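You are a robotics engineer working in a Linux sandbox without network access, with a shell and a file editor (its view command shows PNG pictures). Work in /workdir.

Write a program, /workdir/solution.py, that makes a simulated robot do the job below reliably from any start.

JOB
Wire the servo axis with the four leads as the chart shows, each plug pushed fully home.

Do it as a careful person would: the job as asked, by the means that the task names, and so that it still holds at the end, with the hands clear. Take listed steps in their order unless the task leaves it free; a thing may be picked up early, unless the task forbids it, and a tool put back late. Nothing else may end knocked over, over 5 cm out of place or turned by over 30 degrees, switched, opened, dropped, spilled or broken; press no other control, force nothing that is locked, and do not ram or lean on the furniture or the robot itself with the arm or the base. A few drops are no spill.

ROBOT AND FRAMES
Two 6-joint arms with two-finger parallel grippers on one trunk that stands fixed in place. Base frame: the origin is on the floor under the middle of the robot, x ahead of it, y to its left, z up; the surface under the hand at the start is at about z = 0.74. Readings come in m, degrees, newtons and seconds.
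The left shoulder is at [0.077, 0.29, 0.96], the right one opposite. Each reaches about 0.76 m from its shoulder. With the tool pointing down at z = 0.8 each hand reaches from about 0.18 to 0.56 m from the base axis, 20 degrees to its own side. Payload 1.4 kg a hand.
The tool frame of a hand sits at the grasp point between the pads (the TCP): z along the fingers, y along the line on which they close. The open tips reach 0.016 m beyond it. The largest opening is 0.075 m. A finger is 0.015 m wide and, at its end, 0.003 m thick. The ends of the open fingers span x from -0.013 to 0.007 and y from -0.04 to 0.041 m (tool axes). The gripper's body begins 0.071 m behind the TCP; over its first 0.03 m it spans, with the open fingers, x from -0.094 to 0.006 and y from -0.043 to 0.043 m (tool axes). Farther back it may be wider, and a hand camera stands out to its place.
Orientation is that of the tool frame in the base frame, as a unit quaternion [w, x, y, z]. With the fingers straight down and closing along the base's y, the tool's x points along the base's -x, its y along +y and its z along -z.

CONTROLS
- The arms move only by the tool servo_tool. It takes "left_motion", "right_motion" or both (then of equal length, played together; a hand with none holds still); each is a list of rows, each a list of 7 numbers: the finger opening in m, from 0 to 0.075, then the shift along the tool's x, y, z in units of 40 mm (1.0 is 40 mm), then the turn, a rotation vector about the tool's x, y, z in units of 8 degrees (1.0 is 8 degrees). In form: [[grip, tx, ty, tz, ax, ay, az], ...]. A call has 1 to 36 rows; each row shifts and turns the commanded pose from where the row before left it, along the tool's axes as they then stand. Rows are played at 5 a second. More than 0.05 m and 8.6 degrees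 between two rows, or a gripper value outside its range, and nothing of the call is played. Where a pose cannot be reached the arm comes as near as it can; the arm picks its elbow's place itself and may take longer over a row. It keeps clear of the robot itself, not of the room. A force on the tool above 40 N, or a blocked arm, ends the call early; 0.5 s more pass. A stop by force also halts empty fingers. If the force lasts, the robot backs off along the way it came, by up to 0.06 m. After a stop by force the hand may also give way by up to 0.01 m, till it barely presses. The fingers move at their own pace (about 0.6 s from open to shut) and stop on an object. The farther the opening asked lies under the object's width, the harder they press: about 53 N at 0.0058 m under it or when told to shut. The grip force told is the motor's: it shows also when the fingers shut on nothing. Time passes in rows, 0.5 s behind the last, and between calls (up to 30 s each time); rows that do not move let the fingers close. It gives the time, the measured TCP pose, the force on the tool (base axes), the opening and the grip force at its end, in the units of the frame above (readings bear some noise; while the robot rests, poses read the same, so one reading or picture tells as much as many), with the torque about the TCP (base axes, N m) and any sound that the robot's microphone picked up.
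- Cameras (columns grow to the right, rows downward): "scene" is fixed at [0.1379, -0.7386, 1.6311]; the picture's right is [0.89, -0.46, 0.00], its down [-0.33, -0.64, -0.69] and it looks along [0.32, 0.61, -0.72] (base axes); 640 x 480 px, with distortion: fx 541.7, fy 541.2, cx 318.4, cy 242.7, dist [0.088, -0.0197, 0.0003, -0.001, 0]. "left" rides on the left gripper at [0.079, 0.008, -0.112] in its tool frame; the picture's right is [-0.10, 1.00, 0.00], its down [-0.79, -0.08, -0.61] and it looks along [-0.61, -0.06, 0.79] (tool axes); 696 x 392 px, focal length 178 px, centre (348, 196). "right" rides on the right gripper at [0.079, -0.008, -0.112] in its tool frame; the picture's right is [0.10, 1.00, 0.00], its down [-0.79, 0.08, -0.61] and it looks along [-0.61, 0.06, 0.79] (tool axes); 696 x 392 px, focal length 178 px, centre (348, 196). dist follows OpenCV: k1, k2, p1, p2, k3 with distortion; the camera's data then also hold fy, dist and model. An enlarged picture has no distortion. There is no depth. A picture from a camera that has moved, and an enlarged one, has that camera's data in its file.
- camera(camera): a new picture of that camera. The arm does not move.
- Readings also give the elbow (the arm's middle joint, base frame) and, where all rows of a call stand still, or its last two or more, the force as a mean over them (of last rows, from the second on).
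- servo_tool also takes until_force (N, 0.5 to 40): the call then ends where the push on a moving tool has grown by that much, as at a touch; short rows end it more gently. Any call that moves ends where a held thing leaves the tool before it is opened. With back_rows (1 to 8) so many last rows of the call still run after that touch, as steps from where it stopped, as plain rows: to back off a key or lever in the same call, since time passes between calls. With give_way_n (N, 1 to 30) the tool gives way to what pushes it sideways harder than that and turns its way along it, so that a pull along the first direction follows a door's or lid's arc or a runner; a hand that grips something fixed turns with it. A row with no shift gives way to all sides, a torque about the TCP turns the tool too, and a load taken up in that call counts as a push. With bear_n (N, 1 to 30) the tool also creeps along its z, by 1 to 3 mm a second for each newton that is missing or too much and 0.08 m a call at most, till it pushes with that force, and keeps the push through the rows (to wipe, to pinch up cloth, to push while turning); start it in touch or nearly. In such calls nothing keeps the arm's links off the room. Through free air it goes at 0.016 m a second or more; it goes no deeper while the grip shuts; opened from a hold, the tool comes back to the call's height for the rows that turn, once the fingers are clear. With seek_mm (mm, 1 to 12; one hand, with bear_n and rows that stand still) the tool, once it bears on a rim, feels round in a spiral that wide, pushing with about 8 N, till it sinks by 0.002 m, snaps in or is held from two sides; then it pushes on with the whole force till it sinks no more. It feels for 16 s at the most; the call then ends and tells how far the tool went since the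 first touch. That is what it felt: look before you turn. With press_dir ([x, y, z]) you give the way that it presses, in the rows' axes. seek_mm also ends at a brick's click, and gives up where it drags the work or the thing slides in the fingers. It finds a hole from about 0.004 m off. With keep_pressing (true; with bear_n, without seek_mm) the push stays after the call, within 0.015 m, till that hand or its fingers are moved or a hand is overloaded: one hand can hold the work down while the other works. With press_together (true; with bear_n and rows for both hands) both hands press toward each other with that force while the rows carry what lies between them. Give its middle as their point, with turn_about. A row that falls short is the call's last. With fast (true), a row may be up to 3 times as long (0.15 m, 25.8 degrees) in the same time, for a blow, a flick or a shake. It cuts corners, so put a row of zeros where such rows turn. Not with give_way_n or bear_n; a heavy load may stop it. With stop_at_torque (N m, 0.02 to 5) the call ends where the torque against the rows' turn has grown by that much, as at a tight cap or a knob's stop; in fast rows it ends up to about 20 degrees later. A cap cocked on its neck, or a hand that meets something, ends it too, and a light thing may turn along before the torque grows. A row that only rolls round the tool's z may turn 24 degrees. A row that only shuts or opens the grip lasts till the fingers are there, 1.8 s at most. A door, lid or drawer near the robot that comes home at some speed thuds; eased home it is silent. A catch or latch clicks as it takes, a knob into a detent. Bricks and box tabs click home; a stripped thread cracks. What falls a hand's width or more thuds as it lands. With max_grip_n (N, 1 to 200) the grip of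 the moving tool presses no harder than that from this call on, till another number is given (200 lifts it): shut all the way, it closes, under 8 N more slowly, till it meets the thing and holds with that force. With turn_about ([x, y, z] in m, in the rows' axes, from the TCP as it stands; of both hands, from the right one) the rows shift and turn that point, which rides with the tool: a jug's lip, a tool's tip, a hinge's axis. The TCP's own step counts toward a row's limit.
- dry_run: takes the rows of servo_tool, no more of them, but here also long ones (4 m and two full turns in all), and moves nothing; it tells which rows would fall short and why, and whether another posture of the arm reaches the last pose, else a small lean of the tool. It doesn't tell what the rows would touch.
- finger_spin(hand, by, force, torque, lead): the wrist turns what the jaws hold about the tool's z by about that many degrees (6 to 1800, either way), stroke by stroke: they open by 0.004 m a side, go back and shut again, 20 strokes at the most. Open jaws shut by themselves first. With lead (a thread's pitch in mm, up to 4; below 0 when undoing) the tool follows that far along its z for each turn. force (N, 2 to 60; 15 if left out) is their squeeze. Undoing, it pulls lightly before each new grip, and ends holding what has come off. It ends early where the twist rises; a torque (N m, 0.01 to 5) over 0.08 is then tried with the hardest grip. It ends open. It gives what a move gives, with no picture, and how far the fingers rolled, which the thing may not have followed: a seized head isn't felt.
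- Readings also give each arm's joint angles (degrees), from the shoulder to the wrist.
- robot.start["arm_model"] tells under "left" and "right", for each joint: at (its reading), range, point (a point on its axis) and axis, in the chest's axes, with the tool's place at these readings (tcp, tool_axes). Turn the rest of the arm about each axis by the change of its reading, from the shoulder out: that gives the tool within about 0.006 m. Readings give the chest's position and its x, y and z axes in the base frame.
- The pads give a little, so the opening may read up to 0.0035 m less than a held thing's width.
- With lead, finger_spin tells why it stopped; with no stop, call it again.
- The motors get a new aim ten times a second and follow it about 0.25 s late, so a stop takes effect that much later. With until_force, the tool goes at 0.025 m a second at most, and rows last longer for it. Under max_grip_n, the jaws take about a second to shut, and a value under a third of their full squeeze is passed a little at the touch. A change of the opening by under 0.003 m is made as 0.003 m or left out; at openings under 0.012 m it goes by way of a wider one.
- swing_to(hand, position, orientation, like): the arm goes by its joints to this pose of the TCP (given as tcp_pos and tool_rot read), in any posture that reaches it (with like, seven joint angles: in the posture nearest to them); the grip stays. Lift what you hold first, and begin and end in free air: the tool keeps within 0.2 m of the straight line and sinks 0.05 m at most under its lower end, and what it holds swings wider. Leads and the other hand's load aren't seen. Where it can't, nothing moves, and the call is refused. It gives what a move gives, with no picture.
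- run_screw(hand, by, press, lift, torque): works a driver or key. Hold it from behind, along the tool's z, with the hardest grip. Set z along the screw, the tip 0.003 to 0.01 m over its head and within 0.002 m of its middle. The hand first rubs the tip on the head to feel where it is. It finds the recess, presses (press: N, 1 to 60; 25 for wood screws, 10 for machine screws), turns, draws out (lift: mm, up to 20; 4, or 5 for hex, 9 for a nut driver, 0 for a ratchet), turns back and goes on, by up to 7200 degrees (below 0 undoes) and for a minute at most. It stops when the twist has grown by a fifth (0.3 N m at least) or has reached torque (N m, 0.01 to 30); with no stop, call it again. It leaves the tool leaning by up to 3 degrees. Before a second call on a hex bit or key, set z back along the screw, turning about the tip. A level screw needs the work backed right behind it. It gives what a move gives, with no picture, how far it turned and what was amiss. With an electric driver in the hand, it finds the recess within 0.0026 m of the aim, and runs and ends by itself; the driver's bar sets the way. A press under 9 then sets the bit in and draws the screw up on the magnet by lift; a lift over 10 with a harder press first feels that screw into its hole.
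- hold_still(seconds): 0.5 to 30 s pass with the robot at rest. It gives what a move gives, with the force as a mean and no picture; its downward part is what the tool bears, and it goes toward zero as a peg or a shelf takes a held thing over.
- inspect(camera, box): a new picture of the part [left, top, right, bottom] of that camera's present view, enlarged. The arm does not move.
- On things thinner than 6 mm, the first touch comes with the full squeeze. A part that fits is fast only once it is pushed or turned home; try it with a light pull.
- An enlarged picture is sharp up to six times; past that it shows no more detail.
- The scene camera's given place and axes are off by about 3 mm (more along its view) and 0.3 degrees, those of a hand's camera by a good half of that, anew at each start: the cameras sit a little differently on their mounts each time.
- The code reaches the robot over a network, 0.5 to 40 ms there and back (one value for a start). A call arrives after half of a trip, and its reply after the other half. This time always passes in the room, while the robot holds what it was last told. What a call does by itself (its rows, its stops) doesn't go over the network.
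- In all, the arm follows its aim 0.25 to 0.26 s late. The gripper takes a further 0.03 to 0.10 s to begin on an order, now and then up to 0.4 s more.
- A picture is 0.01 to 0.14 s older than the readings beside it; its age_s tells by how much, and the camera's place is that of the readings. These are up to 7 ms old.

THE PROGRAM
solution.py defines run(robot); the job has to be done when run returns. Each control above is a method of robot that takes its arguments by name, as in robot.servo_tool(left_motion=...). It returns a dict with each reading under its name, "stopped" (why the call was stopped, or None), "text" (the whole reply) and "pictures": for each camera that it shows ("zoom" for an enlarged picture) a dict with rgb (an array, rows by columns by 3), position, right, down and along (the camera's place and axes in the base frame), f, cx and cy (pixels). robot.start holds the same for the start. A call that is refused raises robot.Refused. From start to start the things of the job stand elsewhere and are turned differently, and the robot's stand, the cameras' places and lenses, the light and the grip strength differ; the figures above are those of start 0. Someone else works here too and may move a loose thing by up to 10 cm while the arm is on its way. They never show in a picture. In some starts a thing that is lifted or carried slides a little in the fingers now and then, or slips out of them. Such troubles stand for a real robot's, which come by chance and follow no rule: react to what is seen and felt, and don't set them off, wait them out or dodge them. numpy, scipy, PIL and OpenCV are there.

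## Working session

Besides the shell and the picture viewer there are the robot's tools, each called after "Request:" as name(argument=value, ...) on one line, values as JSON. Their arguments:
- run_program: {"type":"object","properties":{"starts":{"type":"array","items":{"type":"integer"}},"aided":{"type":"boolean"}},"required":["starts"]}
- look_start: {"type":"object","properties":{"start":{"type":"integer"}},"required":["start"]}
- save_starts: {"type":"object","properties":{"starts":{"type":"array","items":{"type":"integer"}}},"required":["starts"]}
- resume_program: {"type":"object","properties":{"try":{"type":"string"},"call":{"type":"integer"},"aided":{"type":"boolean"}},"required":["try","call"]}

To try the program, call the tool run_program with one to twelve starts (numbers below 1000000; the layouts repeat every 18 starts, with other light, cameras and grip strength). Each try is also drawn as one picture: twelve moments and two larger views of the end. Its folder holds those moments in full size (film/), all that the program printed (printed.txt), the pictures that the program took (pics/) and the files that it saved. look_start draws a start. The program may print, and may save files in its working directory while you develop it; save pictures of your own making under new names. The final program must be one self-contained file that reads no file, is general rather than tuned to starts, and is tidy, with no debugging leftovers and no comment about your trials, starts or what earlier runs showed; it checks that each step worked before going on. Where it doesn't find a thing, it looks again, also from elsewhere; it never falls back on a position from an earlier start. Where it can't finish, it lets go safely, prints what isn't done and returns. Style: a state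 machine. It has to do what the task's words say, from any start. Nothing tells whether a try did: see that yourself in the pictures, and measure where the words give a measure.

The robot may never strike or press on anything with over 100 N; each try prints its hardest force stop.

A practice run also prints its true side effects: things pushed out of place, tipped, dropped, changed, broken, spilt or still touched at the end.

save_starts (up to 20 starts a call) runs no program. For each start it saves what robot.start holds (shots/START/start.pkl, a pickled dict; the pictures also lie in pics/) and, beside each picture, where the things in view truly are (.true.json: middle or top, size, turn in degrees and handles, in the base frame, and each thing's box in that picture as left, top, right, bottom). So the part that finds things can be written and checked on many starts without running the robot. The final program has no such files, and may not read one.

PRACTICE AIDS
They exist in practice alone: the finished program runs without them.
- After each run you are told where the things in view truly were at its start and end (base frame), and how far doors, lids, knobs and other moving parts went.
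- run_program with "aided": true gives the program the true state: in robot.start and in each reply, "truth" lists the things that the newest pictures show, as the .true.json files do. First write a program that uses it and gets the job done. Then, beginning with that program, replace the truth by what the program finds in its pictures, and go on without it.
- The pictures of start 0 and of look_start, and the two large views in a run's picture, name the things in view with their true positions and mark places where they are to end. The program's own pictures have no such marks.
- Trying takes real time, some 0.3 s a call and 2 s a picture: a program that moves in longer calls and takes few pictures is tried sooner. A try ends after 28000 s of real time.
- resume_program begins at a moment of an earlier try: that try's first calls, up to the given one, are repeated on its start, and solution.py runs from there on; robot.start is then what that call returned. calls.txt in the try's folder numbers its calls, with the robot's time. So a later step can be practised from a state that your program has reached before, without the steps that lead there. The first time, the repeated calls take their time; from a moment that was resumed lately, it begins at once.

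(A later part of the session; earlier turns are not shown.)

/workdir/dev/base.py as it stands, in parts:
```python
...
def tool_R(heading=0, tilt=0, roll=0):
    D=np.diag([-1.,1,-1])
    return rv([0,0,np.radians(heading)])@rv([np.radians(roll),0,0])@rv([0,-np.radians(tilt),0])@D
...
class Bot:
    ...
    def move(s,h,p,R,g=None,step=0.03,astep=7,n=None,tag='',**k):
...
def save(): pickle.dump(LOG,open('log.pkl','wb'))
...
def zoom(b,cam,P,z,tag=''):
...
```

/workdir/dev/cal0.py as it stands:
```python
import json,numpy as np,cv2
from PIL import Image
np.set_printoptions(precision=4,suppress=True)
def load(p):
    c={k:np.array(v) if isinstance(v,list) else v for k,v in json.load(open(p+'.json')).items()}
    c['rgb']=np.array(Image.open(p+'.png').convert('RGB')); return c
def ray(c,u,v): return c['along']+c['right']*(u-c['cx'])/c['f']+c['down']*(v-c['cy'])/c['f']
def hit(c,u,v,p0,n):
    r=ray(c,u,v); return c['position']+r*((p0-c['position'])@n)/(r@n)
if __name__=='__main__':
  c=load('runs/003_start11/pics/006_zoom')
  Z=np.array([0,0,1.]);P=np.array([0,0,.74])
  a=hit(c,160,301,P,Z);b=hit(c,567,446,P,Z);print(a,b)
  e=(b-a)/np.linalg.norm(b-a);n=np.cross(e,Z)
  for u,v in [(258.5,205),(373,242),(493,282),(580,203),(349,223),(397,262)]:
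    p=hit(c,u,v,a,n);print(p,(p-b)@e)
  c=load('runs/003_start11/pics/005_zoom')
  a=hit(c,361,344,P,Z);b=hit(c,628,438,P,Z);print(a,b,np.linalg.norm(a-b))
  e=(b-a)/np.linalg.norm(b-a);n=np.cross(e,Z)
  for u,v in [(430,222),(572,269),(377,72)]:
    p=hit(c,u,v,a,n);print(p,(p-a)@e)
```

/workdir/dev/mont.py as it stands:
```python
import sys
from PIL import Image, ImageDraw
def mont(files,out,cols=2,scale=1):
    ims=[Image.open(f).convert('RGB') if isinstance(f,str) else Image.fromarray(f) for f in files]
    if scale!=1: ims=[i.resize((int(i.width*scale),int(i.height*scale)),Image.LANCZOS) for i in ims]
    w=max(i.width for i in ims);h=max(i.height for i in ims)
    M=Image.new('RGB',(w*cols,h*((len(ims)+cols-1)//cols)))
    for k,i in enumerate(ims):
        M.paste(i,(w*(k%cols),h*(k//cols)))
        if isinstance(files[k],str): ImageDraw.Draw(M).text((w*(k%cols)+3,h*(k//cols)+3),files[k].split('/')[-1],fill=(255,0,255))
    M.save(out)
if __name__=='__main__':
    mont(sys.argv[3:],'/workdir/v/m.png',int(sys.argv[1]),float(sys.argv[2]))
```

View /workdir/v/m.png

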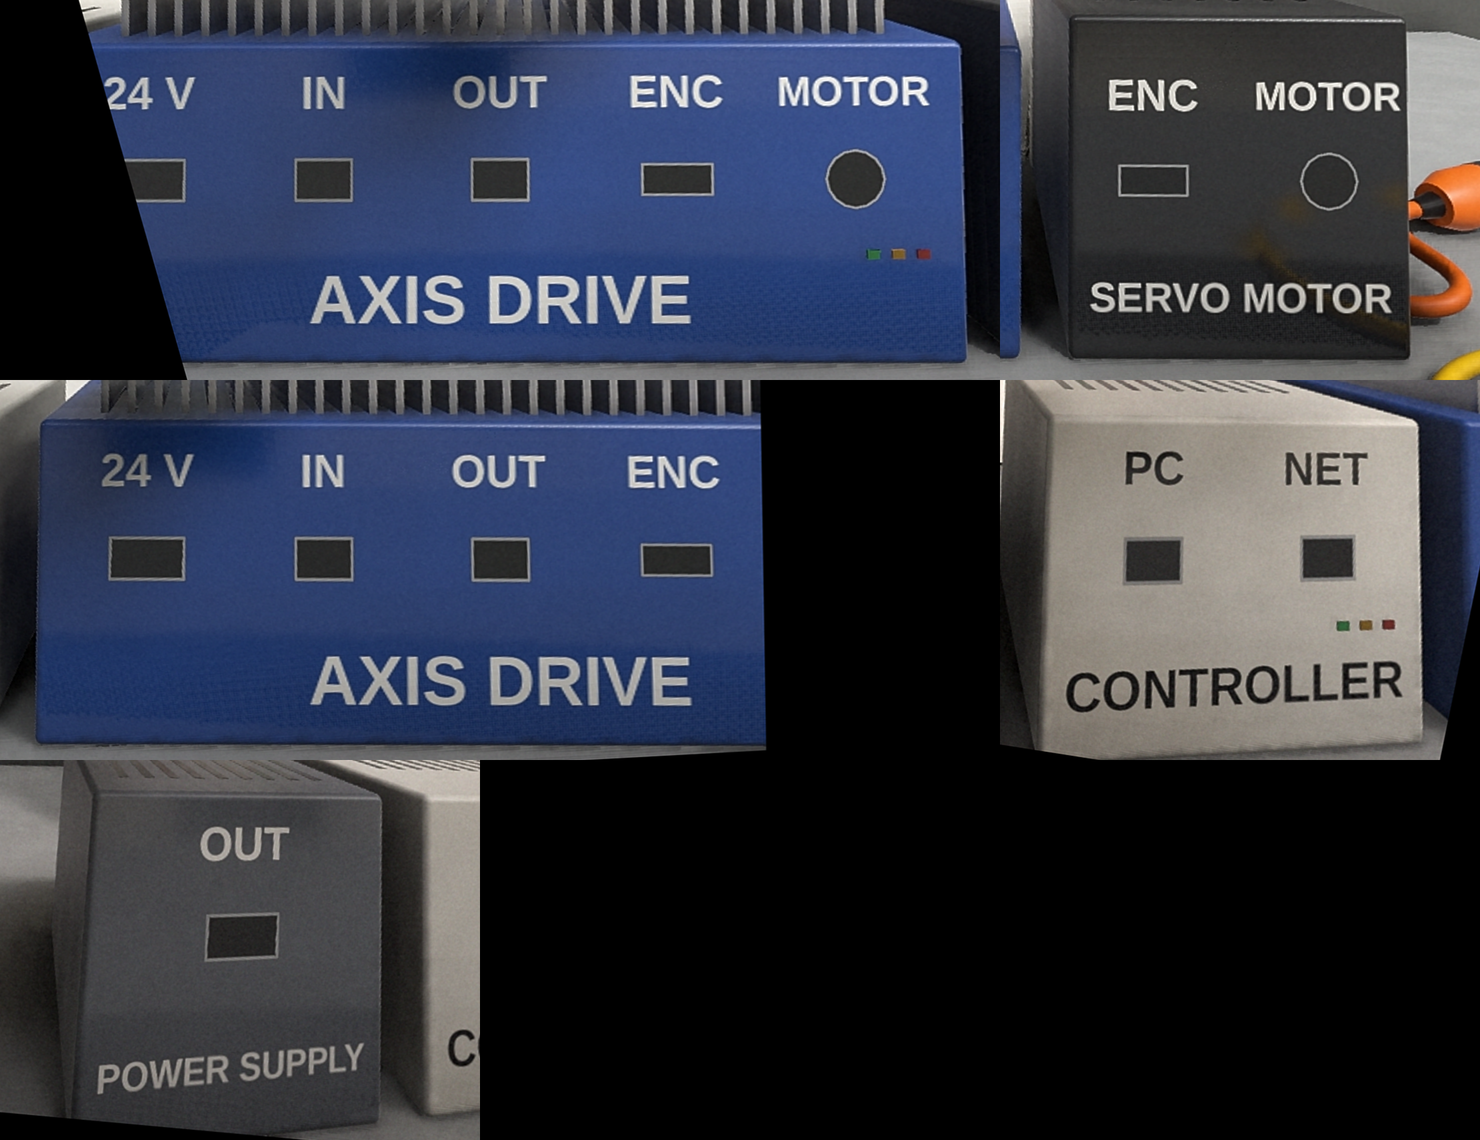

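```bash
cd /workdir; python3 -c "
import pickle
for i in range(18):
    s=pickle.load(open(f'shots/{i}/start.pkl','rb'))
    print(i,[ (k,v['rgb'].shape,'dist' in v) for k,v in s['pictures'].items()], s['left_grip_width'],s['left_tool_rot'],s['right_tool_rot'])
" | head -18; cat > dev/e3.py <<'EOF'
CAM={'left':np.array([.079,.008,-.112]),'right':np.array([.079,-.008,-.112])}
def run(robot):
    b=Bot(robot)
    try:
        b.move('left',[0.36,0.36,0.95],tool_R(30,0),tag='park')
        for h,faces in (('right',[('motor',-.235,3),('drive',-.065,2)]),('left',[('ctrl',.107,3),('supply',.2,3),('drive',-.065,2)])):
            for name,y,z in faces:
                T=np.array([.483,y,.783])
                for az,el,d,tilt in [(0,8,.17,80),(0,25,.18,70),(28,15,.19,75),(-25,15,.19,75),(-15,30,.22,62),(15,30,.22,62)]:
                    if name=='drive':
                        az=az*.5+(15 if h=='right' else -25)
                    a,e=np.radians([az,el])
                    C=T-d*np.array([np.cos(a)*np.cos(e),np.sin(a)*np.cos(e),-np.sin(e)])
                    R=tool_R(az,tilt)
                    b.move(h,C-R@CAM[h],R,tag=name)
                    zoom(b,h,T,z*.85,name)
            b.move(h,[0.36,-0.36 if h=='right' else .36,0.95],tool_R(0,30),tag='park')
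    finally: save()
EOF
cat dev/base.py dev/e3.py > solution.py
```

```text
0 [('scene', (480, 640, 3), True), ('right', (392, 696, 3), False), ('left', (392, 696, 3), False)] 0.075 [0.0, 0.001, 1.0, 0.003] [-0.003, 0.0, 1.0, 0.0]
1 [('scene', (480, 640, 3), True), ('right', (392, 696, 3), False), ('left', (392, 696, 3), False)] 0.075 [0.001, -0.002, 1.0, 0.006] [-0.003, -0.001, 1.0, 0.001]
2 [('scene', (480, 640, 3), True), ('right', (392, 696, 3), False), ('left', (392, 696, 3), False)] 0.075 [0.001, -0.001, 1.0, 0.001] [0.004, -0.001, 1.0, 0.003]
3 [('scene', (480, 640, 3), True), ('right', (392, 696, 3), False), ('left', (392, 696, 3), False)] 0.075 [0.0, 0.001, 1.0, -0.003] [-0.001, 0.001, 1.0, -0.007]
4 [('scene', (480, 640, 3), True), ('right', (392, 696, 3), False), ('left', (392, 696, 3), False)] 0.0749 [0.0, -0.001, 1.0, 0.006] [0.003, 0.0, 1.0, 0.004]
5 [('scene', (480, 640, 3), True), ('right', (392, 696, 3), False), ('left', (392, 696, 3), False)] 0.0751 [0.0, 0.0, 1.0, -0.001] [0.001, -0.001, 1.0, -0.001]
6 [('scene', (480, 640, 3), True), ('right', (392, 696, 3), False), ('left', (392, 696, 3), False)] 0.0749 [0.001, -0.001, 1.0, 0.007] [-0.001, 0.0, 1.0, 0.003]
7 [('scene', (480, 640, 3), True), ('right', (392, 696, 3), False), ('left', (392, 696, 3), False)] 0.075 [0.002, 0.0, 1.0, 0.001] [-0.002, -0.001, 1.0, 0.001]
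8 [('scene', (480, 640, 3), True), ('right', (392, 696, 3), False), ('left', (392, 696, 3), False)] 0.0751 [0.001, -0.002, 1.0, 0.006] [0.001, 0.002, 1.0, 0.002]
9 [('scene', (480, 640, 3), True), ('right', (392, 696, 3), False), ('left', (392, 696, 3), False)] 0.075 [0.001, -0.002, 1.0, 0.005] [0.0, -0.001, 1.0, -0.006]
10 [('scene', (480, 640, 3), True), ('right', (392, 696, 3), False), ('left', (392, 696, 3), False)] 0.0749 [0.001, 0.001, 1.0, 0.002] [-0.002, 0.0, 1.0, 0.002]
11 [('scene', (480, 640, 3), True), ('right', (392, 696, 3), False), ('left', (392, 696, 3), False)] 0.075 [0.002, 0.001, 1.0, 0.0] [-0.001, 0.0, 1.0, 0.003]
12 [('scene', (480, 640, 3), True), ('right', (392, 696, 3), False), ('left', (392, 696, 3), False)] 0.075 [0.002, 0.001, 1.0, 0.002] [-0.001, 0.001, 1.0, -0.005]
13 [('scene', (480, 640, 3), True), ('right', (392, 696, 3), False), ('left', (392, 696, 3), False)] 0.0749 [0.001, 0.001, 1.0, 0.002] [-0.001, 0.001, 1.0, 0.001]
14 [('scene', (480, 640, 3), True), ('right', (392, 696, 3), False), ('left', (392, 696, 3), False)] 0.0749 [-0.001, 0.002, 1.0, -0.002] [0.0, 0.001, 1.0, -0.007]
15 [('scene', (480, 640, 3), True), ('right', (392, 696, 3), False), ('left', (392, 696, 3), False)] 0.0749 [0.001, 0.001, 1.0, -0.004] [0.0, 0.002, 1.0, 0.003]
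16 [('scene', (480, 640, 3), True), ('right', (392, 696, 3), False), ('left', (392, 696, 3), False)] 0.075 [0.0, -0.001, 1.0, 0.006] [0.004, 0.0, 1.0, 0.003]
17 [('scene', (480, 640, 3), True), ('right', (392, 696, 3), False), ('left', (392, 696, 3), False)] 0.0752 [0.003, 0.001, 1.0, 0.0] [0.001, 0.001, 1.0, 0.003]
```

Request:
run_program(starts=[11])

```text
start 11: the program ran to its end; ended at 54 s after 93 calls; force stops 0; side effects: none; picture: runs/004_start11/film.png
truly, at the start (base frame, m): red plug middle [0.646, 0.46, 0.748], turned -31.0 degrees; green network lead middle [0.379, 0.282, 0.743]; green plug middle [0.328, 0.384, 0.747], turned 3.0 degrees; green plug middle [0.418, 0.389, 0.747], turned 3.0 degrees; yellow encoder lead middle [0.429, -0.33, 0.743]; yellow plug middle [0.371, -0.426, 0.747], turned 173.0 degrees; yellow plug middle [0.46, -0.437, 0.747], turned 173.0 degrees; orange motor lead middle [0.567, -0.295, 0.75]; orange plug middle [0.551, -0.362, 0.75], turned -158.0 degrees; orange plug middle [0.634, -0.328, 0.75], turned -157.0 degrees
truly, at the end (base frame, m): red plug middle [0.646, 0.46, 0.748], turned -31.0 degrees; red plug middle [0.723, 0.413, 0.748], turned -31.0 degrees; green network lead middle [0.379, 0.282, 0.743]; green plug middle [0.328, 0.384, 0.747], turned 3.0 degrees; green plug middle [0.418, 0.389, 0.747], turned 3.0 degrees; yellow encoder lead middle [0.429, -0.33, 0.743]; yellow plug middle [0.371, -0.426, 0.747], turned 173.0 degrees; yellow plug middle [0.46, -0.437, 0.747], turned 173.0 degrees; orange motor lead middle [0.567, -0.295, 0.75]; orange plug middle [0.551, -0.362, 0.75], turned -158.0 degrees; orange plug middle [0.634, -0.328, 0.75], turned -157.0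 degrees
02  0.4 ] F [1.5, 1.1, -1.2] w 0.075 None []
drive right t 17.0 err [0.3912 1.1169 2.304 ] [ 0.33 -0.31 -0.19] F [0.2, 0.7, 3.3] w 0.075 None []
drive right t 18.4 err [-0.3078 -0.5979  1.004 ] [ 0.16 -0.2  -0.07] F [0.4, 0.4, -1.6] w 0.075 None []
drive right t 19.4 err [-1.6752 -0.7117 -3.572 ] [-0.62  0.35  0.17] F [-0.3, -1.7, -2.8] w 0.075 None []
drive right t 20.5 err [-0.7435  1.0833 -1.072 ] [-0.19 -0.01 -0.02] F [-1.5, -0.7, -1.3] w 0.075 None []
park right t 23.1 err [-1.3  1.5  1. ] [-0.22 -0.27 -0.06] F [-1.4, 1.6, -2.0] w 0.075 None []
ctrl left t 26.2 err [-0.1711  0.4     0.5894] [-0.18 -0.02 -0.15] F [-1.1, 2.1, 1.6] w 0.075 None []
ctrl left t 27.3 err [-1.8298  0.9    -3.3007] [0.41 0.36 0.01] F [-0.9, 0.4, -2.8] w 0.075 None []
ctrl left t 28.8 err [-0.1859  1.2355 -0.396 ] [ 0.11  0.01 -0.2 ] F [-1.1, 2.6, 0.7] w 0.075 None []
ctrl left t 31.1 err [-0.3668  0.0506 -0.996 ] [-0.15  0.19 -0.19] F [-0.7, -0.5, 3.0] w 0.075 None []
ctrl left t 32.2 err [-0.9409  1.4096 -4.472 ] [ 0.5   0.42 -0.02] F [-0.9, 2.1, -1.9] w 0.075 None []
ctrl left t 33.8 err [-0.282   1.6453 -0.172 ] [-0.19  0.05  0.04] F [-1.5, 2.2, -0.4] w 0.075 None []
supply left t 35.2 err [ 0.8289 -0.4     1.2894] [-0.31 -0.02  0.19] F [-0.8, 0.8, 2.0] w 0.075 None []
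supply left t 36.1 err [-2.2298  0.6    -4.3007] [ 0.64  0.68 -0.11] F [0.4, 0.2, -2.7] w 0.075 None []
supply left t 37.7 err [-0.1859  0.9355  0.304 ] [-0.2  -0.07 -0.16] F [1.3, 0.4, -0.5] w 0.075 None []
supply left t 39.9 err [-0.9668  0.6506 -0.496 ] [-0.   -0.01 -0.06] F [0.0, -0.9, 1.8] w 0.075 None []
supply left t 41.0 err [-0.4409  1.2096 -2.472 ] [ 0.16  0.57 -0.1 ] F [2.3, 1.1, -1.5] w 0.075 None []
supply left t 42.6 err [-0.782   1.3453 -0.272 ] [-0.1  -0.04 -0.32] F [1.5, 1.0, -1.1] w 0.075 None []
drive left t 44.8 err [-0.4434  3.5163  0.5894] [0.17 0.26 0.08] F [-2.0, 3.3, 2.1] w 0.075 None []
drive left t 45.7 err [-0.1411  1.1041 -4.2007] [ 0.36  0.19 -0.02] F [-0.4, -1.3, -3.0] w 0.075 None []
drive left t 46.9 err [ 0.1134  2.1785 -0.696 ] [ 0.53  0.22 -0.04] F [-1.5, 2.8, 2.6] w 0.075 None []
drive left t 48.2 err [-0.9784  0.9286 -2.696 ] [0.27 0.25 0.31] F [1.1, -2.1, -2.6] w 0.075 None []
drive left t 49.2 err [-0.297   2.3389 -4.972 ] [ 0.34  0.55 -0.03] F [-2.1, 2.0, -0.1] w 0.075 None []
drive left t 50.3 err [0.2282 1.4271 0.128 ] [-0.09  0.11 -0.42] F [-2.0, 3.9, -0.1] w 0.075 None []
park left t 53.9 err [-0.5  1.1 -1.2] [-0.03  0.2   0.11] F [0.5, -1.5, 1.1] w 0.075 None []
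```

```bash
cd /workdir; cat > dev/cal2.py <<'EOF'
import sys; sys.path.insert(0,'dev')
from cal0 import *
from mont import mont
import pickle
L=pickle.load(open('runs/004_start11/log.pkl','rb'))
Z=[(t,k['camera'],o['pictures']['zoom']) for n,t,k,o,_ in L if n=='inspect']
if __name__=='__main__':
    mont([z['rgb'][::-1,::-1].copy() for t,h,z in Z],'v/m.png',6,0.45)
EOF
python3 dev/cal2.py
```

```text
(no output)
```

View /workdir/v/m.png

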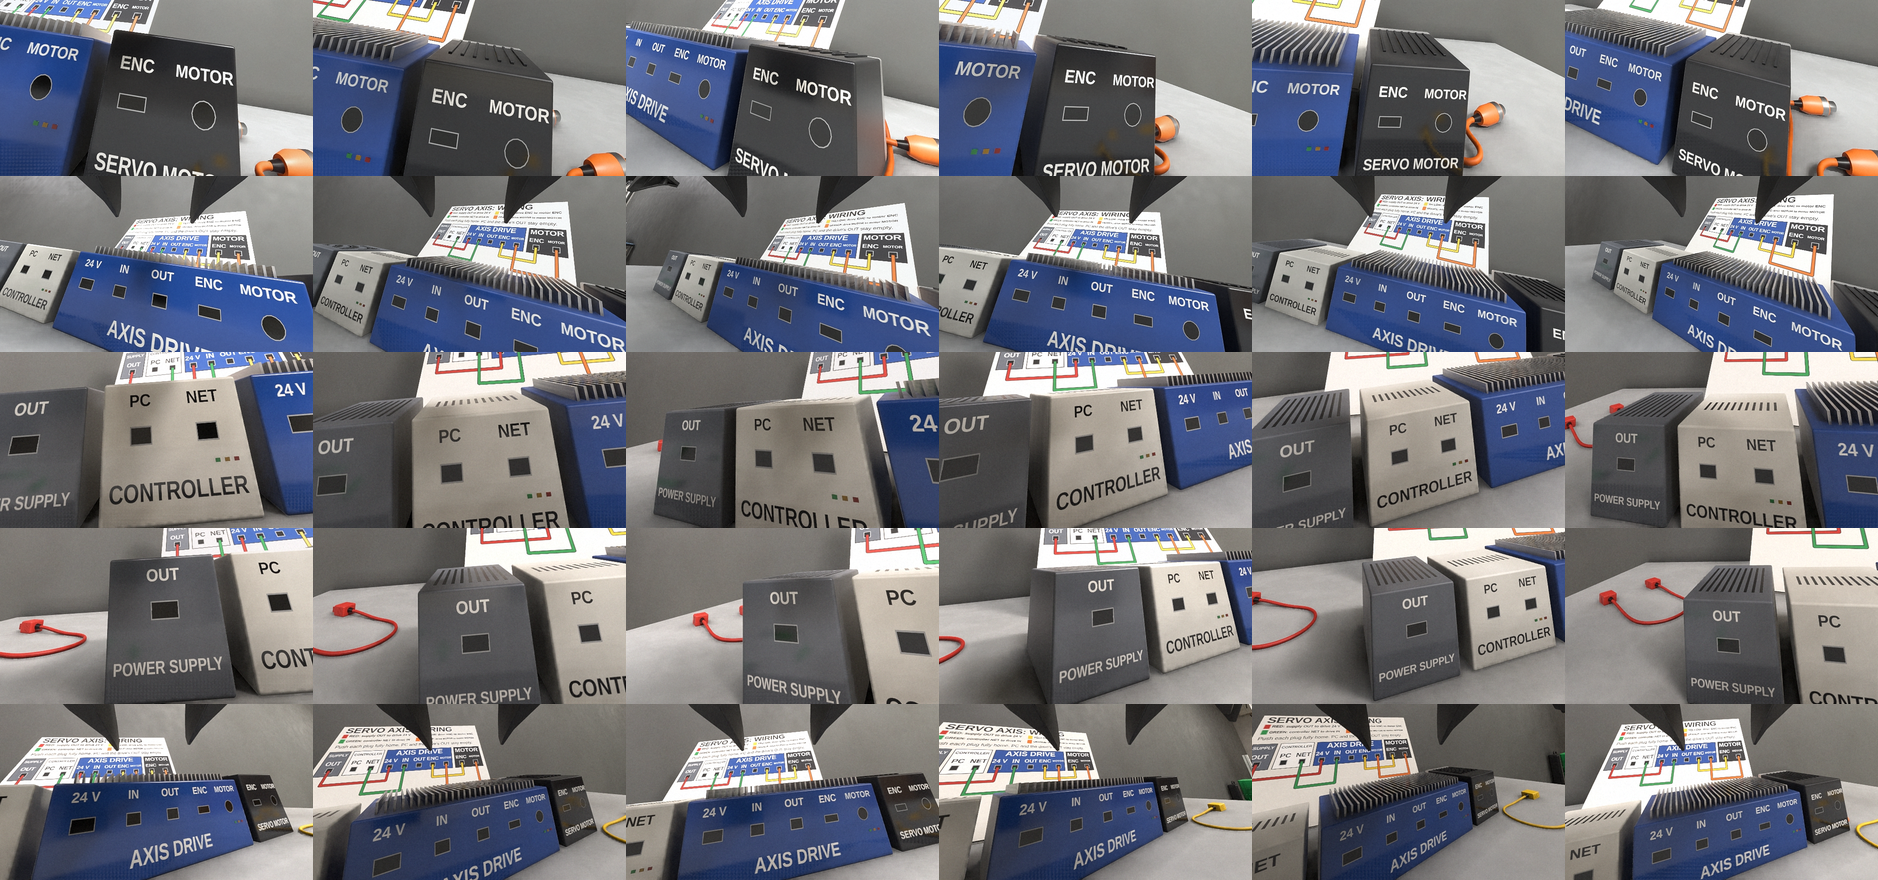

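```bash
cd /workdir; cat > dev/cal3.py <<'EOF'
import sys; sys.path.insert(0,'dev')
from cal2 import *
from scipy.optimize import least_squares
from scipy.spatial.transform import Rotation as Rot
from scipy.sparse import lil_matrix
S=5000
HW={'drive':.125,'motor':.05,'ctrl':.055,'supply':.045}
Y0={'drive':-.0645,'motor':-.235,'ctrl':.107,'supply':.2}
def rect(c,R,t,hw,m=0,s=S):
    ys,zs=np.meshgrid(hw+m-(np.arange(int(round((hw+m)*2*s)))+.5)/s,.045+m-(np.arange(int(round((.1+2*m)*s)))+.5)/s)
    Q=np.stack([0*ys,ys,zs],-1)@R.T+t
    u=(Q[...,0]/Q[...,2]*c['f']+c['cx']-.5).astype('f');v=(Q[...,1]/Q[...,2]*c['f']+c['cy']-.5).astype('f')
    H,W=c['rgb'].shape[:2]
    return cv2.remap(c['rgb'],u,v,cv2.INTER_CUBIC),(u>1)&(u<W-2)&(v>1)&(v<H-2)
def pr(c,R,t,P):
    Q=P@R.T+t; return Q[:,:2]/Q[:,2:]*c['f']+[c['cx'],c['cy']]
def K(c): return np.array([[c['f'],0,c['cx']],[0,c['f'],c['cy']],[0,0,1]])
def pnp(c,P,U,R,t):
    def f(x): return (pr(c,Rot.from_rotvec(x[:3]).as_matrix()@R,t+x[3:],P)-U).ravel()
    x=least_squares(f,np.zeros(6),loss='cauchy',f_scale=1.0,x_scale=[.01]*3+[.001]*3).x
    return Rot.from_rotvec(x[:3]).as_matrix()@R,t+x[3:]
def g(im): return cv2.cvtColor(im,cv2.COLOR_RGB2GRAY)
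if __name__=='__main__':
  fp=pickle.load(open('dev/face_poses.pkl','rb'))
  ref={'drive':'018','motor':'015','ctrl':'030','supply':'027'}
  res={}
  sift=cv2.SIFT_create(contrastThreshold=.01)
  for n in HW:
    hw=HW[n]
    T,_=rect(load('runs/003_start11/pics/'+ref[n]+'_zoom'),*fp[n,ref[n]],hw)
    if n=='drive':
        T2,_=rect(load('runs/003_start11/pics/022_zoom'),*fp[n,'022'],hw); T[:,:500]=T2[:,:500]
    T=g(T)
    inner=np.zeros_like(T); iw={'drive':.113,'motor':.041,'ctrl':.044,'supply':.034}[n]
    inner[int(.014*S):int(.087*S),int((hw-iw)*S):int((hw+iw)*S)]=255
    k0,d0=sift.detectAndCompute(T,inner)
    V=[]
    for i,(tg,h,c) in enumerate(Z):
        R=np.array([c['right'],c['down'],c['along']]); R=Rot.from_matrix(R).as_matrix(); t=R@(np.array([.483,Y0[n],.785])-c['position'])
        m=.03
        im,ok=rect(c,R,t,hw,m)
        if ok[int(m*S):-int(m*S),int(m*S):-int(m*S)].mean()<.45: continue
        k1,d1=sift.detectAndCompute(g(im),ok.astype(np.uint8))
        ms=[a for a,b in cv2.BFMatcher().knnMatch(d0,d1,k=2) if a.distance<.8*b.distance]
        if len(ms)<8: continue
        A=np.array([k0[a.queryIdx].pt for a in ms]);B=np.array([k1[a.trainIdx].pt for a in ms])
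        Hm,inl=cv2.findHomography(A,B,cv2.RANSAC,4)
        if Hm is None or inl.sum()<15: continue
        inl=inl.ravel()>0;A=A[inl];B=B[inl]
        PA=np.c_[0*A[:,0],hw-(A[:,0]+.5)/S,.045-(A[:,1]+.5)/S];PB=np.c_[0*B[:,0],hw+m-(B[:,0]+.5)/S,.045+m-(B[:,1]+.5)/S]
        R,t=pnp(c,PA,pr(c,R,t,PB),R,t)
        V.append([i,c,R,t])
    print(n,[v[0] for v in V])
    for it in range(4):
        r=22;sr=14 if it==0 else 6
        pts=cv2.goodFeaturesToTrack(cv2.GaussianBlur(T,(0,0),2),150,.02,22,mask=cv2.erode(inner,np.ones((25,25))),blockSize=21)[:,0].astype(int)
        P=np.c_[hw-(pts[:,0]+.5)/S,.045-(pts[:,1]+.5)/S]
        ob=[]
        for j,(i,c,R,t) in enumerate(V):
            im,ok=rect(c,R,t,hw);im=g(im)
            for k,(x,y) in enumerate(pts):
                if min(x,y)<r+sr or not ok[y-r-sr:y+r+sr+1,x-r-sr:x+r+sr+1].all(): continue
                s=cv2.matchTemplate(im[y-r-sr:y+r+sr+1,x-r-sr:x+r+sr+1],T[y-r:y+r+1,x-r:x+r+1],cv2.TM_CCOEFF_NORMED)
                _,mx,_,(a,b)=cv2.minMaxLoc(s)
                if mx<.8 or not(0<a<s.shape[1]-1 and 0<b<s.shape[0]-1): continue
                dx=a-sr+.5*(s[b,a-1]-s[b,a+1])/(s[b,a-1]+s[b,a+1]-2*mx);dy=b-sr+.5*(s[b-1,a]-s[b+1,a])/(s[b-1,a]+s[b+1,a]-2*mx)
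                ob.append((j,k,*pr(c,R,t,np.array([[0,P[k,0]-dx/S,P[k,1]-dy/S]]))[0]))
        ob=np.array(ob);J=ob[:,0].astype(int);Kk=ob[:,1].astype(int);nv=len(V)
        R0=np.array([v[2] for v in V]);t0=np.array([v[3] for v in V]);F=np.array([[v[1]['f'],v[1]['cx'],v[1]['cy']] for v in V])
        def f(x):
            a=x[:nv*6].reshape(-1,6);d=x[nv*6:].reshape(-1,2)
            Rs=Rot.from_rotvec(a[:,:3]*.01).as_matrix()@R0
            Q=np.einsum('nij,nj->ni',Rs[J],np.c_[np.zeros(len(J)),(P+d*.001)[Kk]])+(t0+a[:,3:]*.001)[J]
            return np.r_[(Q[:,:2]/Q[:,2:]*F[J,:1]+F[J,1:]-ob[:,2:]).ravel(),d.ravel()*.003]
        o=least_squares(f,np.zeros(nv*6+len(P)*2),loss='soft_l1',f_scale=.3,max_nfev=15);x=o.x
        a=x[:nv*6].reshape(-1,6);d=x[nv*6:].reshape(-1,2)
        print(it,len(ob),'med res',np.median(np.abs(f(x)[:len(ob)*2])),'pt shift',np.abs(d).max())
        for j in range(nv): V[j][2]=Rot.from_rotvec(a[j,:3]*.01).as_matrix()@R0[j];V[j][3]=t0[j]+a[j,3:]*.001
        st=[]
        for i,c,R,t in V:
            im,ok=rect(c,R,t,hw);im=g(im).astype('f');im[~ok]=np.nan;st.append(im)
        st=np.array(st);md=np.nanmedian(st,0)
        T=np.nan_to_num(np.nanmean([s*np.nanmean(md[~np.isnan(s)&(inner>0)])/np.nanmean(s[inner>0]) for s in st],0)).clip(0,255).astype(np.uint8)
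    res[n]=(T,[(v[0],v[2],v[3]) for v in V])
  pickle.dump(res,open('dev/face_ba.pkl','wb'))
  M=np.zeros((1000,1500),np.uint8);M[:500,:1250]=res['drive'][0];M[500:,:450]=res['supply'][0];M[500:,450:1000]=res['ctrl'][0];M[500:,1000:]=res['motor'][0]
  Image.fromarray(M).save('v/m.png')
EOF
time python3 dev/cal3.py 2>&1 | grep -v Warn
```

```text
  st=np.array(st);md=np.nanmedian(st,0)
  T=np.nan_to_num(np.nanmean([s*np.nanmean(md[~np.isnan(s)&(inner>0)])/np.nanmean(s[inner>0]) for s in st],0)).clip(0,255).astype(np.uint8)
drive [2, 5, 6, 7, 8, 9, 10, 11, 15, 16, 24, 25, 26, 27, 28, 29]
0 885 med res 0.062386169100534516 pt shift 0.7458886162974991
1 871 med res 0.05125585366786822 pt shift 0.10853573362909508
2 832 med res 0.053958392508960173 pt shift 0.05751379832253174
3 846 med res 0.05303015342954609 pt shift 0.07466101840309462
motor [0, 1, 2, 3, 4, 5, 24, 25, 26, 28, 29]
0 222 med res 0.02884744054884436 pt shift 0.6591144074624973
1 262 med res 0.037145064307381404 pt shift 0.15195525663909737
2 258 med res 0.037880726091756856 pt shift 0.11237200103106085
3 258 med res 0.03910558087186189 pt shift 0.07857027584716568
ctrl [6, 7, 8, 9, 10, 11, 12, 13, 14, 15, 16, 17, 18, 19, 21, 22, 23]
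0 565 med res 0.09157182508965889 pt shift 2.70186411907179
1 558 med res 0.05516314800073019 pt shift 0.1574074775768072
2 535 med res 0.05803381979987421 pt shift 0.1340273413267807
3 525 med res 0.05953304771713874 pt shift 0.2516074757314539
supply [8, 12, 14, 16, 17, 18, 19, 20, 21, 22, 23]
0 168 med res 0.10425590907613014 pt shift 3.691910057113963
1 178 med res 0.054623861212803604 pt shift 0.8208477464377983
2 183 med res 0.04471232874720954 pt shift 0.11762294330259107
3 185 med res 0.04297589420110626 pt shift 0.050459385026209676
real	0m30.927s
user	0m42.833s
sys	0m1.728s
```

View /workdir/v/m.png

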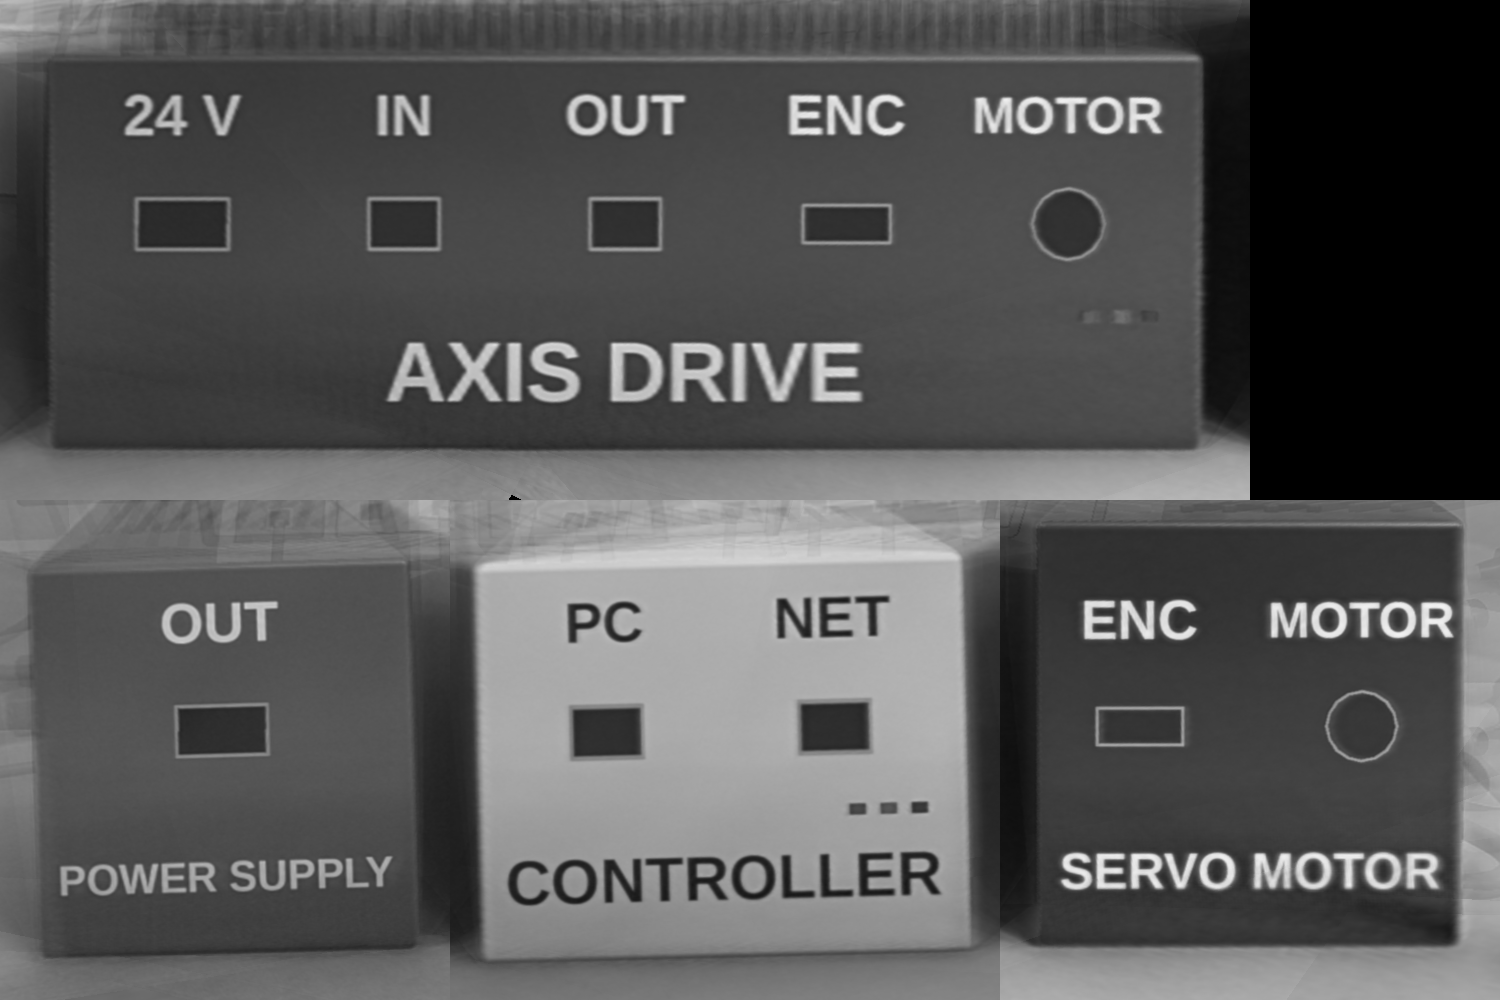

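```bash
cd /workdir; cat > dev/cal4.py <<'EOF'
import sys; sys.path.insert(0,'dev')
from cal3 import *
from scipy.ndimage import map_coordinates
res=pickle.load(open('dev/face_ba.pkl','rb'))
socks={'drive':[(183,224,95,52),(404,224,73,52),(625,224,73,52),(847,224,89,39),(1068,224,72,0)],'supply':[(222,230,93,52)],'ctrl':[(156,232,73,52),(385,226,73,52)],'motor':[(140,226,88,39),(361,226,71,0)]}
def ring(x):
    cx,cy,w,h,a=x;t=np.linspace(-.45,.45,30)
    if h==0:
        u=np.linspace(0,2*np.pi,120,endpoint=False);p=np.c_[np.cos(u),np.sin(u)]*w/2
    else: p=np.r_[np.c_[t*w,0*t+h/2],np.c_[t*w,0*t-h/2],np.c_[0*t+w/2,t*h],np.c_[0*t-w/2,t*h]]
    return p@np.array([[np.cos(a),np.sin(a)],[-np.sin(a),np.cos(a)]])+[cx,cy]
from scipy.optimize import minimize
G={}
for n in socks:
    T=res[n][0].astype('f')
    if n=='ctrl':
        T=cv2.GaussianBlur(T,(0,0),1.2);T=np.hypot(cv2.Sobel(T,-1,1,0),cv2.Sobel(T,-1,0,1))
    T=cv2.GaussianBlur(T,(0,0),1.2);G[n]=[]
    for s in socks[n]:
        rnd=s[3]==0
        f=lambda x:-map_coordinates(T,ring([x[0],x[1],x[2],0 if rnd else x[3],x[4]/50]).T[::-1],order=3).mean()
        x0=np.array([*s,-1. if n in('ctrl','supply') else 0])
        if n=='ctrl': x0[2:4]-=4
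        o=minimize(f,x0,method='Nelder-Mead',options=dict(initial_simplex=np.r_[[x0],x0+np.eye(5)],xatol=.01));print(n,o.x);G[n].append(o.x)
pickle.dump(G,open('dev/face_socks.pkl','wb'))
EOF
python3 dev/cal4.py
```

```text
drive [182.059  223.7298  92.5087  50.8614   0.1224]
drive [403.5454 223.551   70.701   50.7836  -0.0249]
drive [624.8087 223.6386  70.7184  50.8028   0.0334]
drive [846.2602 223.6442  87.744   37.9266  -0.0074]
drive [1067.9337  223.6481   70.406     1.6294    0.4174]
supply [221.6011 230.081   91.753   50.3322  -1.2674]
ctrl [156.5375 231.8053  67.9107  46.9542  -1.2563]
ctrl [384.4557 226.3249  68.145   46.9218  -1.2396]
motor [139.5898 226.074   85.609   36.8266  -0.0584]
motor [361.4951 225.8121  68.5333   0.9193   1.5251]
```

```bash
cd /workdir; cat > dev/cal5.py <<'EOF'
import sys; sys.path.insert(0,'dev')
from cal3 import *
res=pickle.load(open('dev/face_ba.pkl','rb'));G=pickle.load(open('dev/face_socks.pkl','rb'))
out={}
for n in HW:
    T,V=res[n];hw=HW[n];g_=np.array(G[n])
    P=np.c_[hw-(g_[:,0]+.5)/S,.045-(g_[:,1]+.5)/S];c0=P.mean(0)
    if n=='supply': s=g_[0,2]/92.5*5.033/5; a=-g_[0,4]/50*-1
    else:
        d=P[0]-P[-1]; s=np.linalg.norm(d)/{'drive':.176,'ctrl':.045,'motor':.045}[n]; a=np.arctan2(d[1],d[0])
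    print(n,s,a)
    Rx=Rot.from_rotvec([a,0,0]).as_matrix()
    # old = s*Rx@new + c0
    V2=[(i,R@Rx,(R@np.r_[0,c0]+t)/s) for i,R,t in V]
    st=[]
    for i,R,t in V2:
        im,ok=rect(Z[i][2],R,t,hw,s=10000);im=g(im).astype('f');im[~ok]=np.nan
        c=-R.T@t
        if np.linalg.norm(c)<.24: st.append(im)
    st=np.array(st)
    T=np.nan_to_num(np.nanmean([x-cv2.GaussianBlur(np.nan_to_num(x,nan=np.nanmean(x)),(0,0),60) for x in st],0)+100)
    out[n]=(T,V2)
pickle.dump(out,open('dev/face_ba2.pkl','wb'))
D={i:(R,t) for i,R,t in out['drive'][1]};C={i:(R,t) for i,R,t in out['ctrl'][1]}
for n,ref in(('motor',D),('ctrl',D),('supply',C)):
    A=[]
    for i,R,t in out[n][1]:
        if i in ref:
            R0,t0=ref[i];A.append(np.r_[R0.T@(t-t0)*1000,np.degrees(Rot.from_matrix(R0.T@R).as_rotvec())])
    print(n,np.median(A,0),np.std(A,0))
for i,(R,t) in D.items():
    c=Z[i][2];Rr=np.array([c['right'],c['down'],c['along']])
    print(i,Z[i][1],(-R.T@t+[.483,-.0645,.785]-c['position'])*1000,np.degrees(Rot.from_matrix(R.T@Rr).as_rotvec()))
M=np.zeros((2000,3000),'f');M[:1000,:2500]=out['drive'][0];M[1000:,:900]=out['supply'][0];M[1000:,900:2000]=out['ctrl'][0];M[1000:,2000:]=out['motor'][0]
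Image.fromarray(M.clip(0,255).astype(np.uint8)).resize((1500,1000)).save('v/m.png')
EOF
python3 dev/cal5.py 2>&1 | grep -v -i -e Warn -e nanmean
```

```text
drive 1.0066757641191617 -9.229066730423571e-05
motor 0.986246457105073 -0.0011798562720412296
ctrl 1.0132623444418403 -0.024040892523111757
supply 0.9984714978411773 -0.025348713833574697
motor [  -0.4356 -171.1976    0.1187    0.0353    0.0455    0.0642] [0.0712 0.3111 0.0481 0.022  0.0751 0.1041]
ctrl [  0.0931 176.8023  -0.0059   0.0277  -0.2348  -0.0874] [0.1446 0.0631 0.0546 0.0279 0.2406 0.0827]
supply [ -0.7552 100.2182   0.092    0.2017   0.0422   0.224 ] [0.4792 0.8136 0.2396 0.1111 0.5078 0.1976]
2 right [10.176   8.5308  2.3883] [-1.6742 -0.7099  0.7602]
5 right [8.6531 7.625  1.6368] [-1.5012 -0.1639  0.9568]
6 right [11.3853  6.4074  1.2029] [-2.9327 -0.5473  0.7613]
7 right [10.0521  7.725  -1.2183] [-2.7075 -1.1665  1.1001]
8 right [10.2113  9.5282  1.3994] [-2.5453 -0.9925  0.878 ]
9 right [10.1804  5.8948  0.1746] [-2.9767 -0.2024  0.8325]
10 right [9.0086 9.6866 0.4423] [-2.4214 -0.6537  1.4387]
11 right [9.4958 9.1042 0.7329] [-2.4016 -0.5676  1.3392]
15 left [ 0.1441 15.8713 -5.8366] [-1.5034  2.2342  1.9482]
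16 left [ 1.4919 17.1948 -3.3921] [-1.177   1.2393  2.269 ]
24 left [ 3.0829 15.2049 -6.9052] [-1.2272  1.735   1.8043]
25 left [ 0.6057 13.9234 -5.6887] [-0.8539  1.5499  1.831 ]
26 left [ 3.2895 14.0357 -6.0097] [-0.9729  0.7503  1.4874]
27 left [ 0.2732 15.7758 -6.3369] [-0.8466  2.3791  1.9503]
28 left [ 0.5856 16.4543 -3.2265] [-0.6248  1.7005  2.3379]
29 left [ 2.5397 15.3676 -2.9984] [-0.6542  0.9773  2.1276]
```

```bash
cd /workdir; cat > dev/cal6.py <<'EOF'
import sys; sys.path.insert(0,'dev')
from cal3 import *
from PIL import ImageFont, ImageDraw
out=pickle.load(open('dev/face_ba2.pkl','rb'))
YC={'drive':0,'motor':-171,'ctrl':177,'supply':277}
# whole row, 10 px/mm, y from 325 to -225, z from 45 to -55
ROW=np.zeros((1000,5500),'f')
for n,(T,V) in out.items():
    hw=int(round(HW[n]*1000));iw={'drive':113,'motor':42,'ctrl':46,'supply':36}[n]
    x0=(325-YC[n]-iw)*10
    A=T[:,(hw-iw)*10:(hw+iw)*10].copy()
    if n=='ctrl': A=255-A
    A=cv2.morphologyEx(A,cv2.MORPH_TOPHAT,np.ones((41,41),np.uint8))
    ROW[130:860,x0:x0+2*iw*10]=A[130:860]/np.percentile(A[130:860],99)
np.save('dev/row.npy',ROW)
n,lab,st,ce=cv2.connectedComponentsWithStats((ROW>.55).astype(np.uint8))
B=[(325-s[0]/10,325-(s[0]+s[2])/10,45-s[1]/10,45-(s[1]+s[3])/10) for s in st[1:] if s[4]>250]
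for nm,lo,hi in(('top',15,30),('mid',-8,8),('bot',-40,-22)):
    b=sorted([x for x in B if lo<(x[2]+x[3])/2<hi],reverse=True)
    print(nm,' '.join('%.1f:%.1f(%.1f %.1f)'%x for x in b))
EOF
python3 dev/cal6.py; python3 -c "
from PIL import ImageFont; f=ImageFont.load_default(100); print(f.getname())"; fc-list 2>/dev/null | head -3
```

```text
top 288.5:280.7(25.6 17.6) 279.6:272.7(25.6 17.6) 272.0:265.3(25.6 17.8) 206.6:200.3(25.5 17.9) 199.5:192.3(25.7 17.7) 165.4:158.6(25.6 17.7) 157.1:150.6(25.6 17.7) 149.9:143.2(25.6 17.7) 99.3:93.8(25.7 17.7) 93.3:87.1(25.5 17.7) 83.8:76.6(25.6 17.7) 49.0:47.4(25.6 17.7) 45.8:39.0(25.6 17.6) 11.5:3.7(25.7 17.7) 2.6:-4.3(25.6 17.6) -5.0:-11.8(25.6 17.8) -32.6:-39.1(25.6 17.7) -40.1:-46.9(25.6 17.8) -48.1:-55.4(25.7 17.6) -69.5:-76.8(25.2 18.1) -77.8:-84.9(25.3 17.9) -85.5:-91.7(25.2 18.0) -91.7:-98.9(25.3 17.9) -100.1:-106.5(25.2 18.0) -137.3:-143.6(25.5 17.7) -144.7:-151.4(25.5 17.7) -152.6:-159.9(25.6 17.6) -175.1:-182.3(25.1 18.0) -183.3:-190.5(25.2 17.9) -191.0:-197.1(25.1 18.0) -197.3:-204.5(25.2 17.9) -205.6:-212.0(25.1 18.0)
mid 281.8:268.8(5.2 4.8) 6.9:-7.0(5.2 4.7) 6.9:-7.0(-4.8 -5.2) -139.6:-157.4(3.9 -3.9) -186.1:-200.8(7.2 -7.2)
bot 310.0:305.3(-26.4 -32.2) 304.6:298.7(-26.3 -32.4) 298.3:290.5(-26.4 -32.2) 289.8:285.0(-26.3 -32.2) 284.3:279.1(-26.4 -32.2) 276.0:271.1(-26.2 -32.3) 270.2:265.1(-26.3 -32.3) 264.0:259.2(-26.3 -32.1) 258.4:253.6(-26.3 -32.0) 252.8:248.5(-26.3 -32.0) 248.7:243.7(-26.1 -32.0) 219.6:211.8(-25.1 -33.7) 210.7:202.3(-25.1 -33.7) 200.7:193.5(-25.2 -33.6) 192.4:185.3(-25.2 -33.5) 184.2:176.6(-25.2 -33.6) 175.5:167.0(-25.0 -33.7) 165.6:159.3(-25.1 -33.6) 158.0:151.8(-25.1 -33.5) 150.4:143.5(-25.1 -33.5) 142.1:134.5(-25.1 -33.6) 47.2:36.1(-23.6 -35.2) 35.3:24.7(-23.6 -35.2) 23.3:20.8(-23.6 -35.2) 19.2:9.2(-23.5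 -35.3) 2.8:-7.4(-23.6 -35.2) -9.2:-19.7(-23.6 -35.2) -21.4:-23.8(-23.6 -35.2) -25.1:-35.9(-23.6 -35.1) -37.3:-46.7(-23.6 -35.2) -132.5:-138.7(-25.6 -33.0) -139.6:-145.6(-25.8 -32.9) -146.6:-153.1(-25.8 -32.9) -153.4:-160.1(-25.7 -32.9) -160.5:-167.7(-25.6 -33.0) -171.6:-179.0(-25.7 -32.9) -180.0:-187.2(-25.6 -33.0) -187.7:-193.8(-25.8 -32.9) -194.1:-201.4(-25.6 -33.0) -202.6:-208.9(-25.8 -32.9)
('Aileron', 'Regular')
```

```bash
cd /workdir; cat > dev/cal7.py <<'EOF'
import numpy as np,cv2
from PIL import Image,ImageFont,ImageDraw
ROW=np.load('dev/row.npy')
LABELS=[("OUT",288.5,265.3,21.65,7.8),("PC",206.6,192.3,21.65,7.8),("NET",165.4,143.2,21.65,7.8),("24",99.3,87.1,21.65,7.8),("V",83.8,76.6,21.65,7.8),("IN",49,39,21.65,7.8),("OUT",11.5,-11.8,21.65,7.8),("ENC",-32.6,-55.4,21.65,7.8),("MOTOR",-69.5,-106.5,21.6,7.2),("ENC",-137.3,-159.9,21.6,7.8),("MOTOR",-175.1,-212.2,21.55,7.2),
("POWER",310,279.1,-29.3,5.9),("SUPPLY",276,243.7,-29.2,5.8),("CONTROLLER",219.6,134.5,-29.35,8.4),("AXIS",47.2,9.2,-29.4,11.6),("DRIVE",2.8,-46.7,-29.4,11.6),("SERVO",-132.5,-167.7,-29.3,7.1),("MOTOR",-171.6,-208.9,-29.3,7.1)]
def render(sw,sp):
    T=np.zeros_like(ROW);font=ImageFont.load_default(100)
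    for w,l,r,z,h in LABELS:
        im=Image.new('L',(1200,160));d=ImageDraw.Draw(im);x=20
        for ch in w:
            d.text((x,20),ch,255,font,stroke_width=sw);x+=font.getlength(ch)+sp
        a=np.array(im.crop(im.getbbox()),'f')/255
        x0,x1,y0,y1=[int(round(v*10)) for v in(325-l,325-r,45-z-h/2-.1,45-z+h/2+.1)]
        T[y0:y1,x0:x1]=cv2.resize(a,(x1-x0,y1-y0),interpolation=cv2.INTER_AREA)
    return T
Rb=cv2.GaussianBlur(ROW,(0,0),3)
for sw in (3,4):
  for sp in (0,3,6,9,12):
    T=cv2.GaussianBlur(render(sw,sp),(0,0),3);E=[]
    for w,l,r,z,h in LABELS:
        for y in np.linspace(l-4,r+4,len(w)):
            x=int((325-y)*10);v=int((45-z)*10)
            s=cv2.matchTemplate(Rb[v-80:v+80,max(x-80,0):x+80],T[v-60:v+60,max(x-80,0)+20:x+60],cv2.TM_CCOEFF_NORMED)
            _,mx,_,(a,b)=cv2.minMaxLoc(s);E.append((a-20,b-20,mx))
    E=np.array(E);print(sw,sp,E.mean(0),E.std(0),np.abs(E).max(0),E[:,2].min())
T=render(4,6)
M=np.dstack([ROW,T,T]).clip(0,1)*255
Image.fromarray(np.vstack([M[100:900,:2750],M[100:900,2750:]]).astype(np.uint8)).resize((1375,800)).save('v/m.png')
EOF
python3 dev/cal7.py
```

```text
3 0 [-1.72222222 -0.38888889  0.9626121 ] [4.52837419 0.95095793 0.0237951 ] [15.          4.          0.99447507] 0.8862472772598267
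3 3 [-1.61111111 -0.38888889  0.96790871] [4.14512952 0.85886805 0.01930024] [14.          3.          0.99601567] 0.907770574092865
3 6 [-1.56944444 -0.36111111  0.95944797] [4.00980184 0.73230146 0.02199743] [13.          2.          0.99306965] 0.8785162568092346
3 9 [-1.375      -0.34722222  0.94026096] [4.12794508 0.76666163 0.02946111] [12.          2.          0.99140906] 0.8443693518638611
3 12 [-1.34722222 -0.26388889  0.91355728] [4.29521608 0.76363632 0.03940133] [14.          2.          0.99140906] 0.7874274253845215
4 0 [-1.63888889 -0.38888889  0.94986711] [4.61069275 1.03488533 0.02964466] [16.          4.          0.98801726] 0.8485546112060547
4 3 [-1.66666667 -0.40277778  0.96012497] [4.13991412 0.9228537  0.02406015] [15.         3.         0.9922117] 0.874492883682251
4 6 [-1.55555556 -0.375       0.95652257] [3.9682381  0.84059338 0.0244741 ] [14.          2.          0.98801726] 0.8480221033096313
4 9 [-1.44444444 -0.375       0.94190802] [3.90117108 0.77167747 0.02917148] [13.          2.          0.98801726] 0.8161418437957764
4 12 [-1.40277778 -0.33333333  0.91881607] [4.13205532 0.79930525 0.03698032] [13.          2.          0.98801726] 0.7820366024971008
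```

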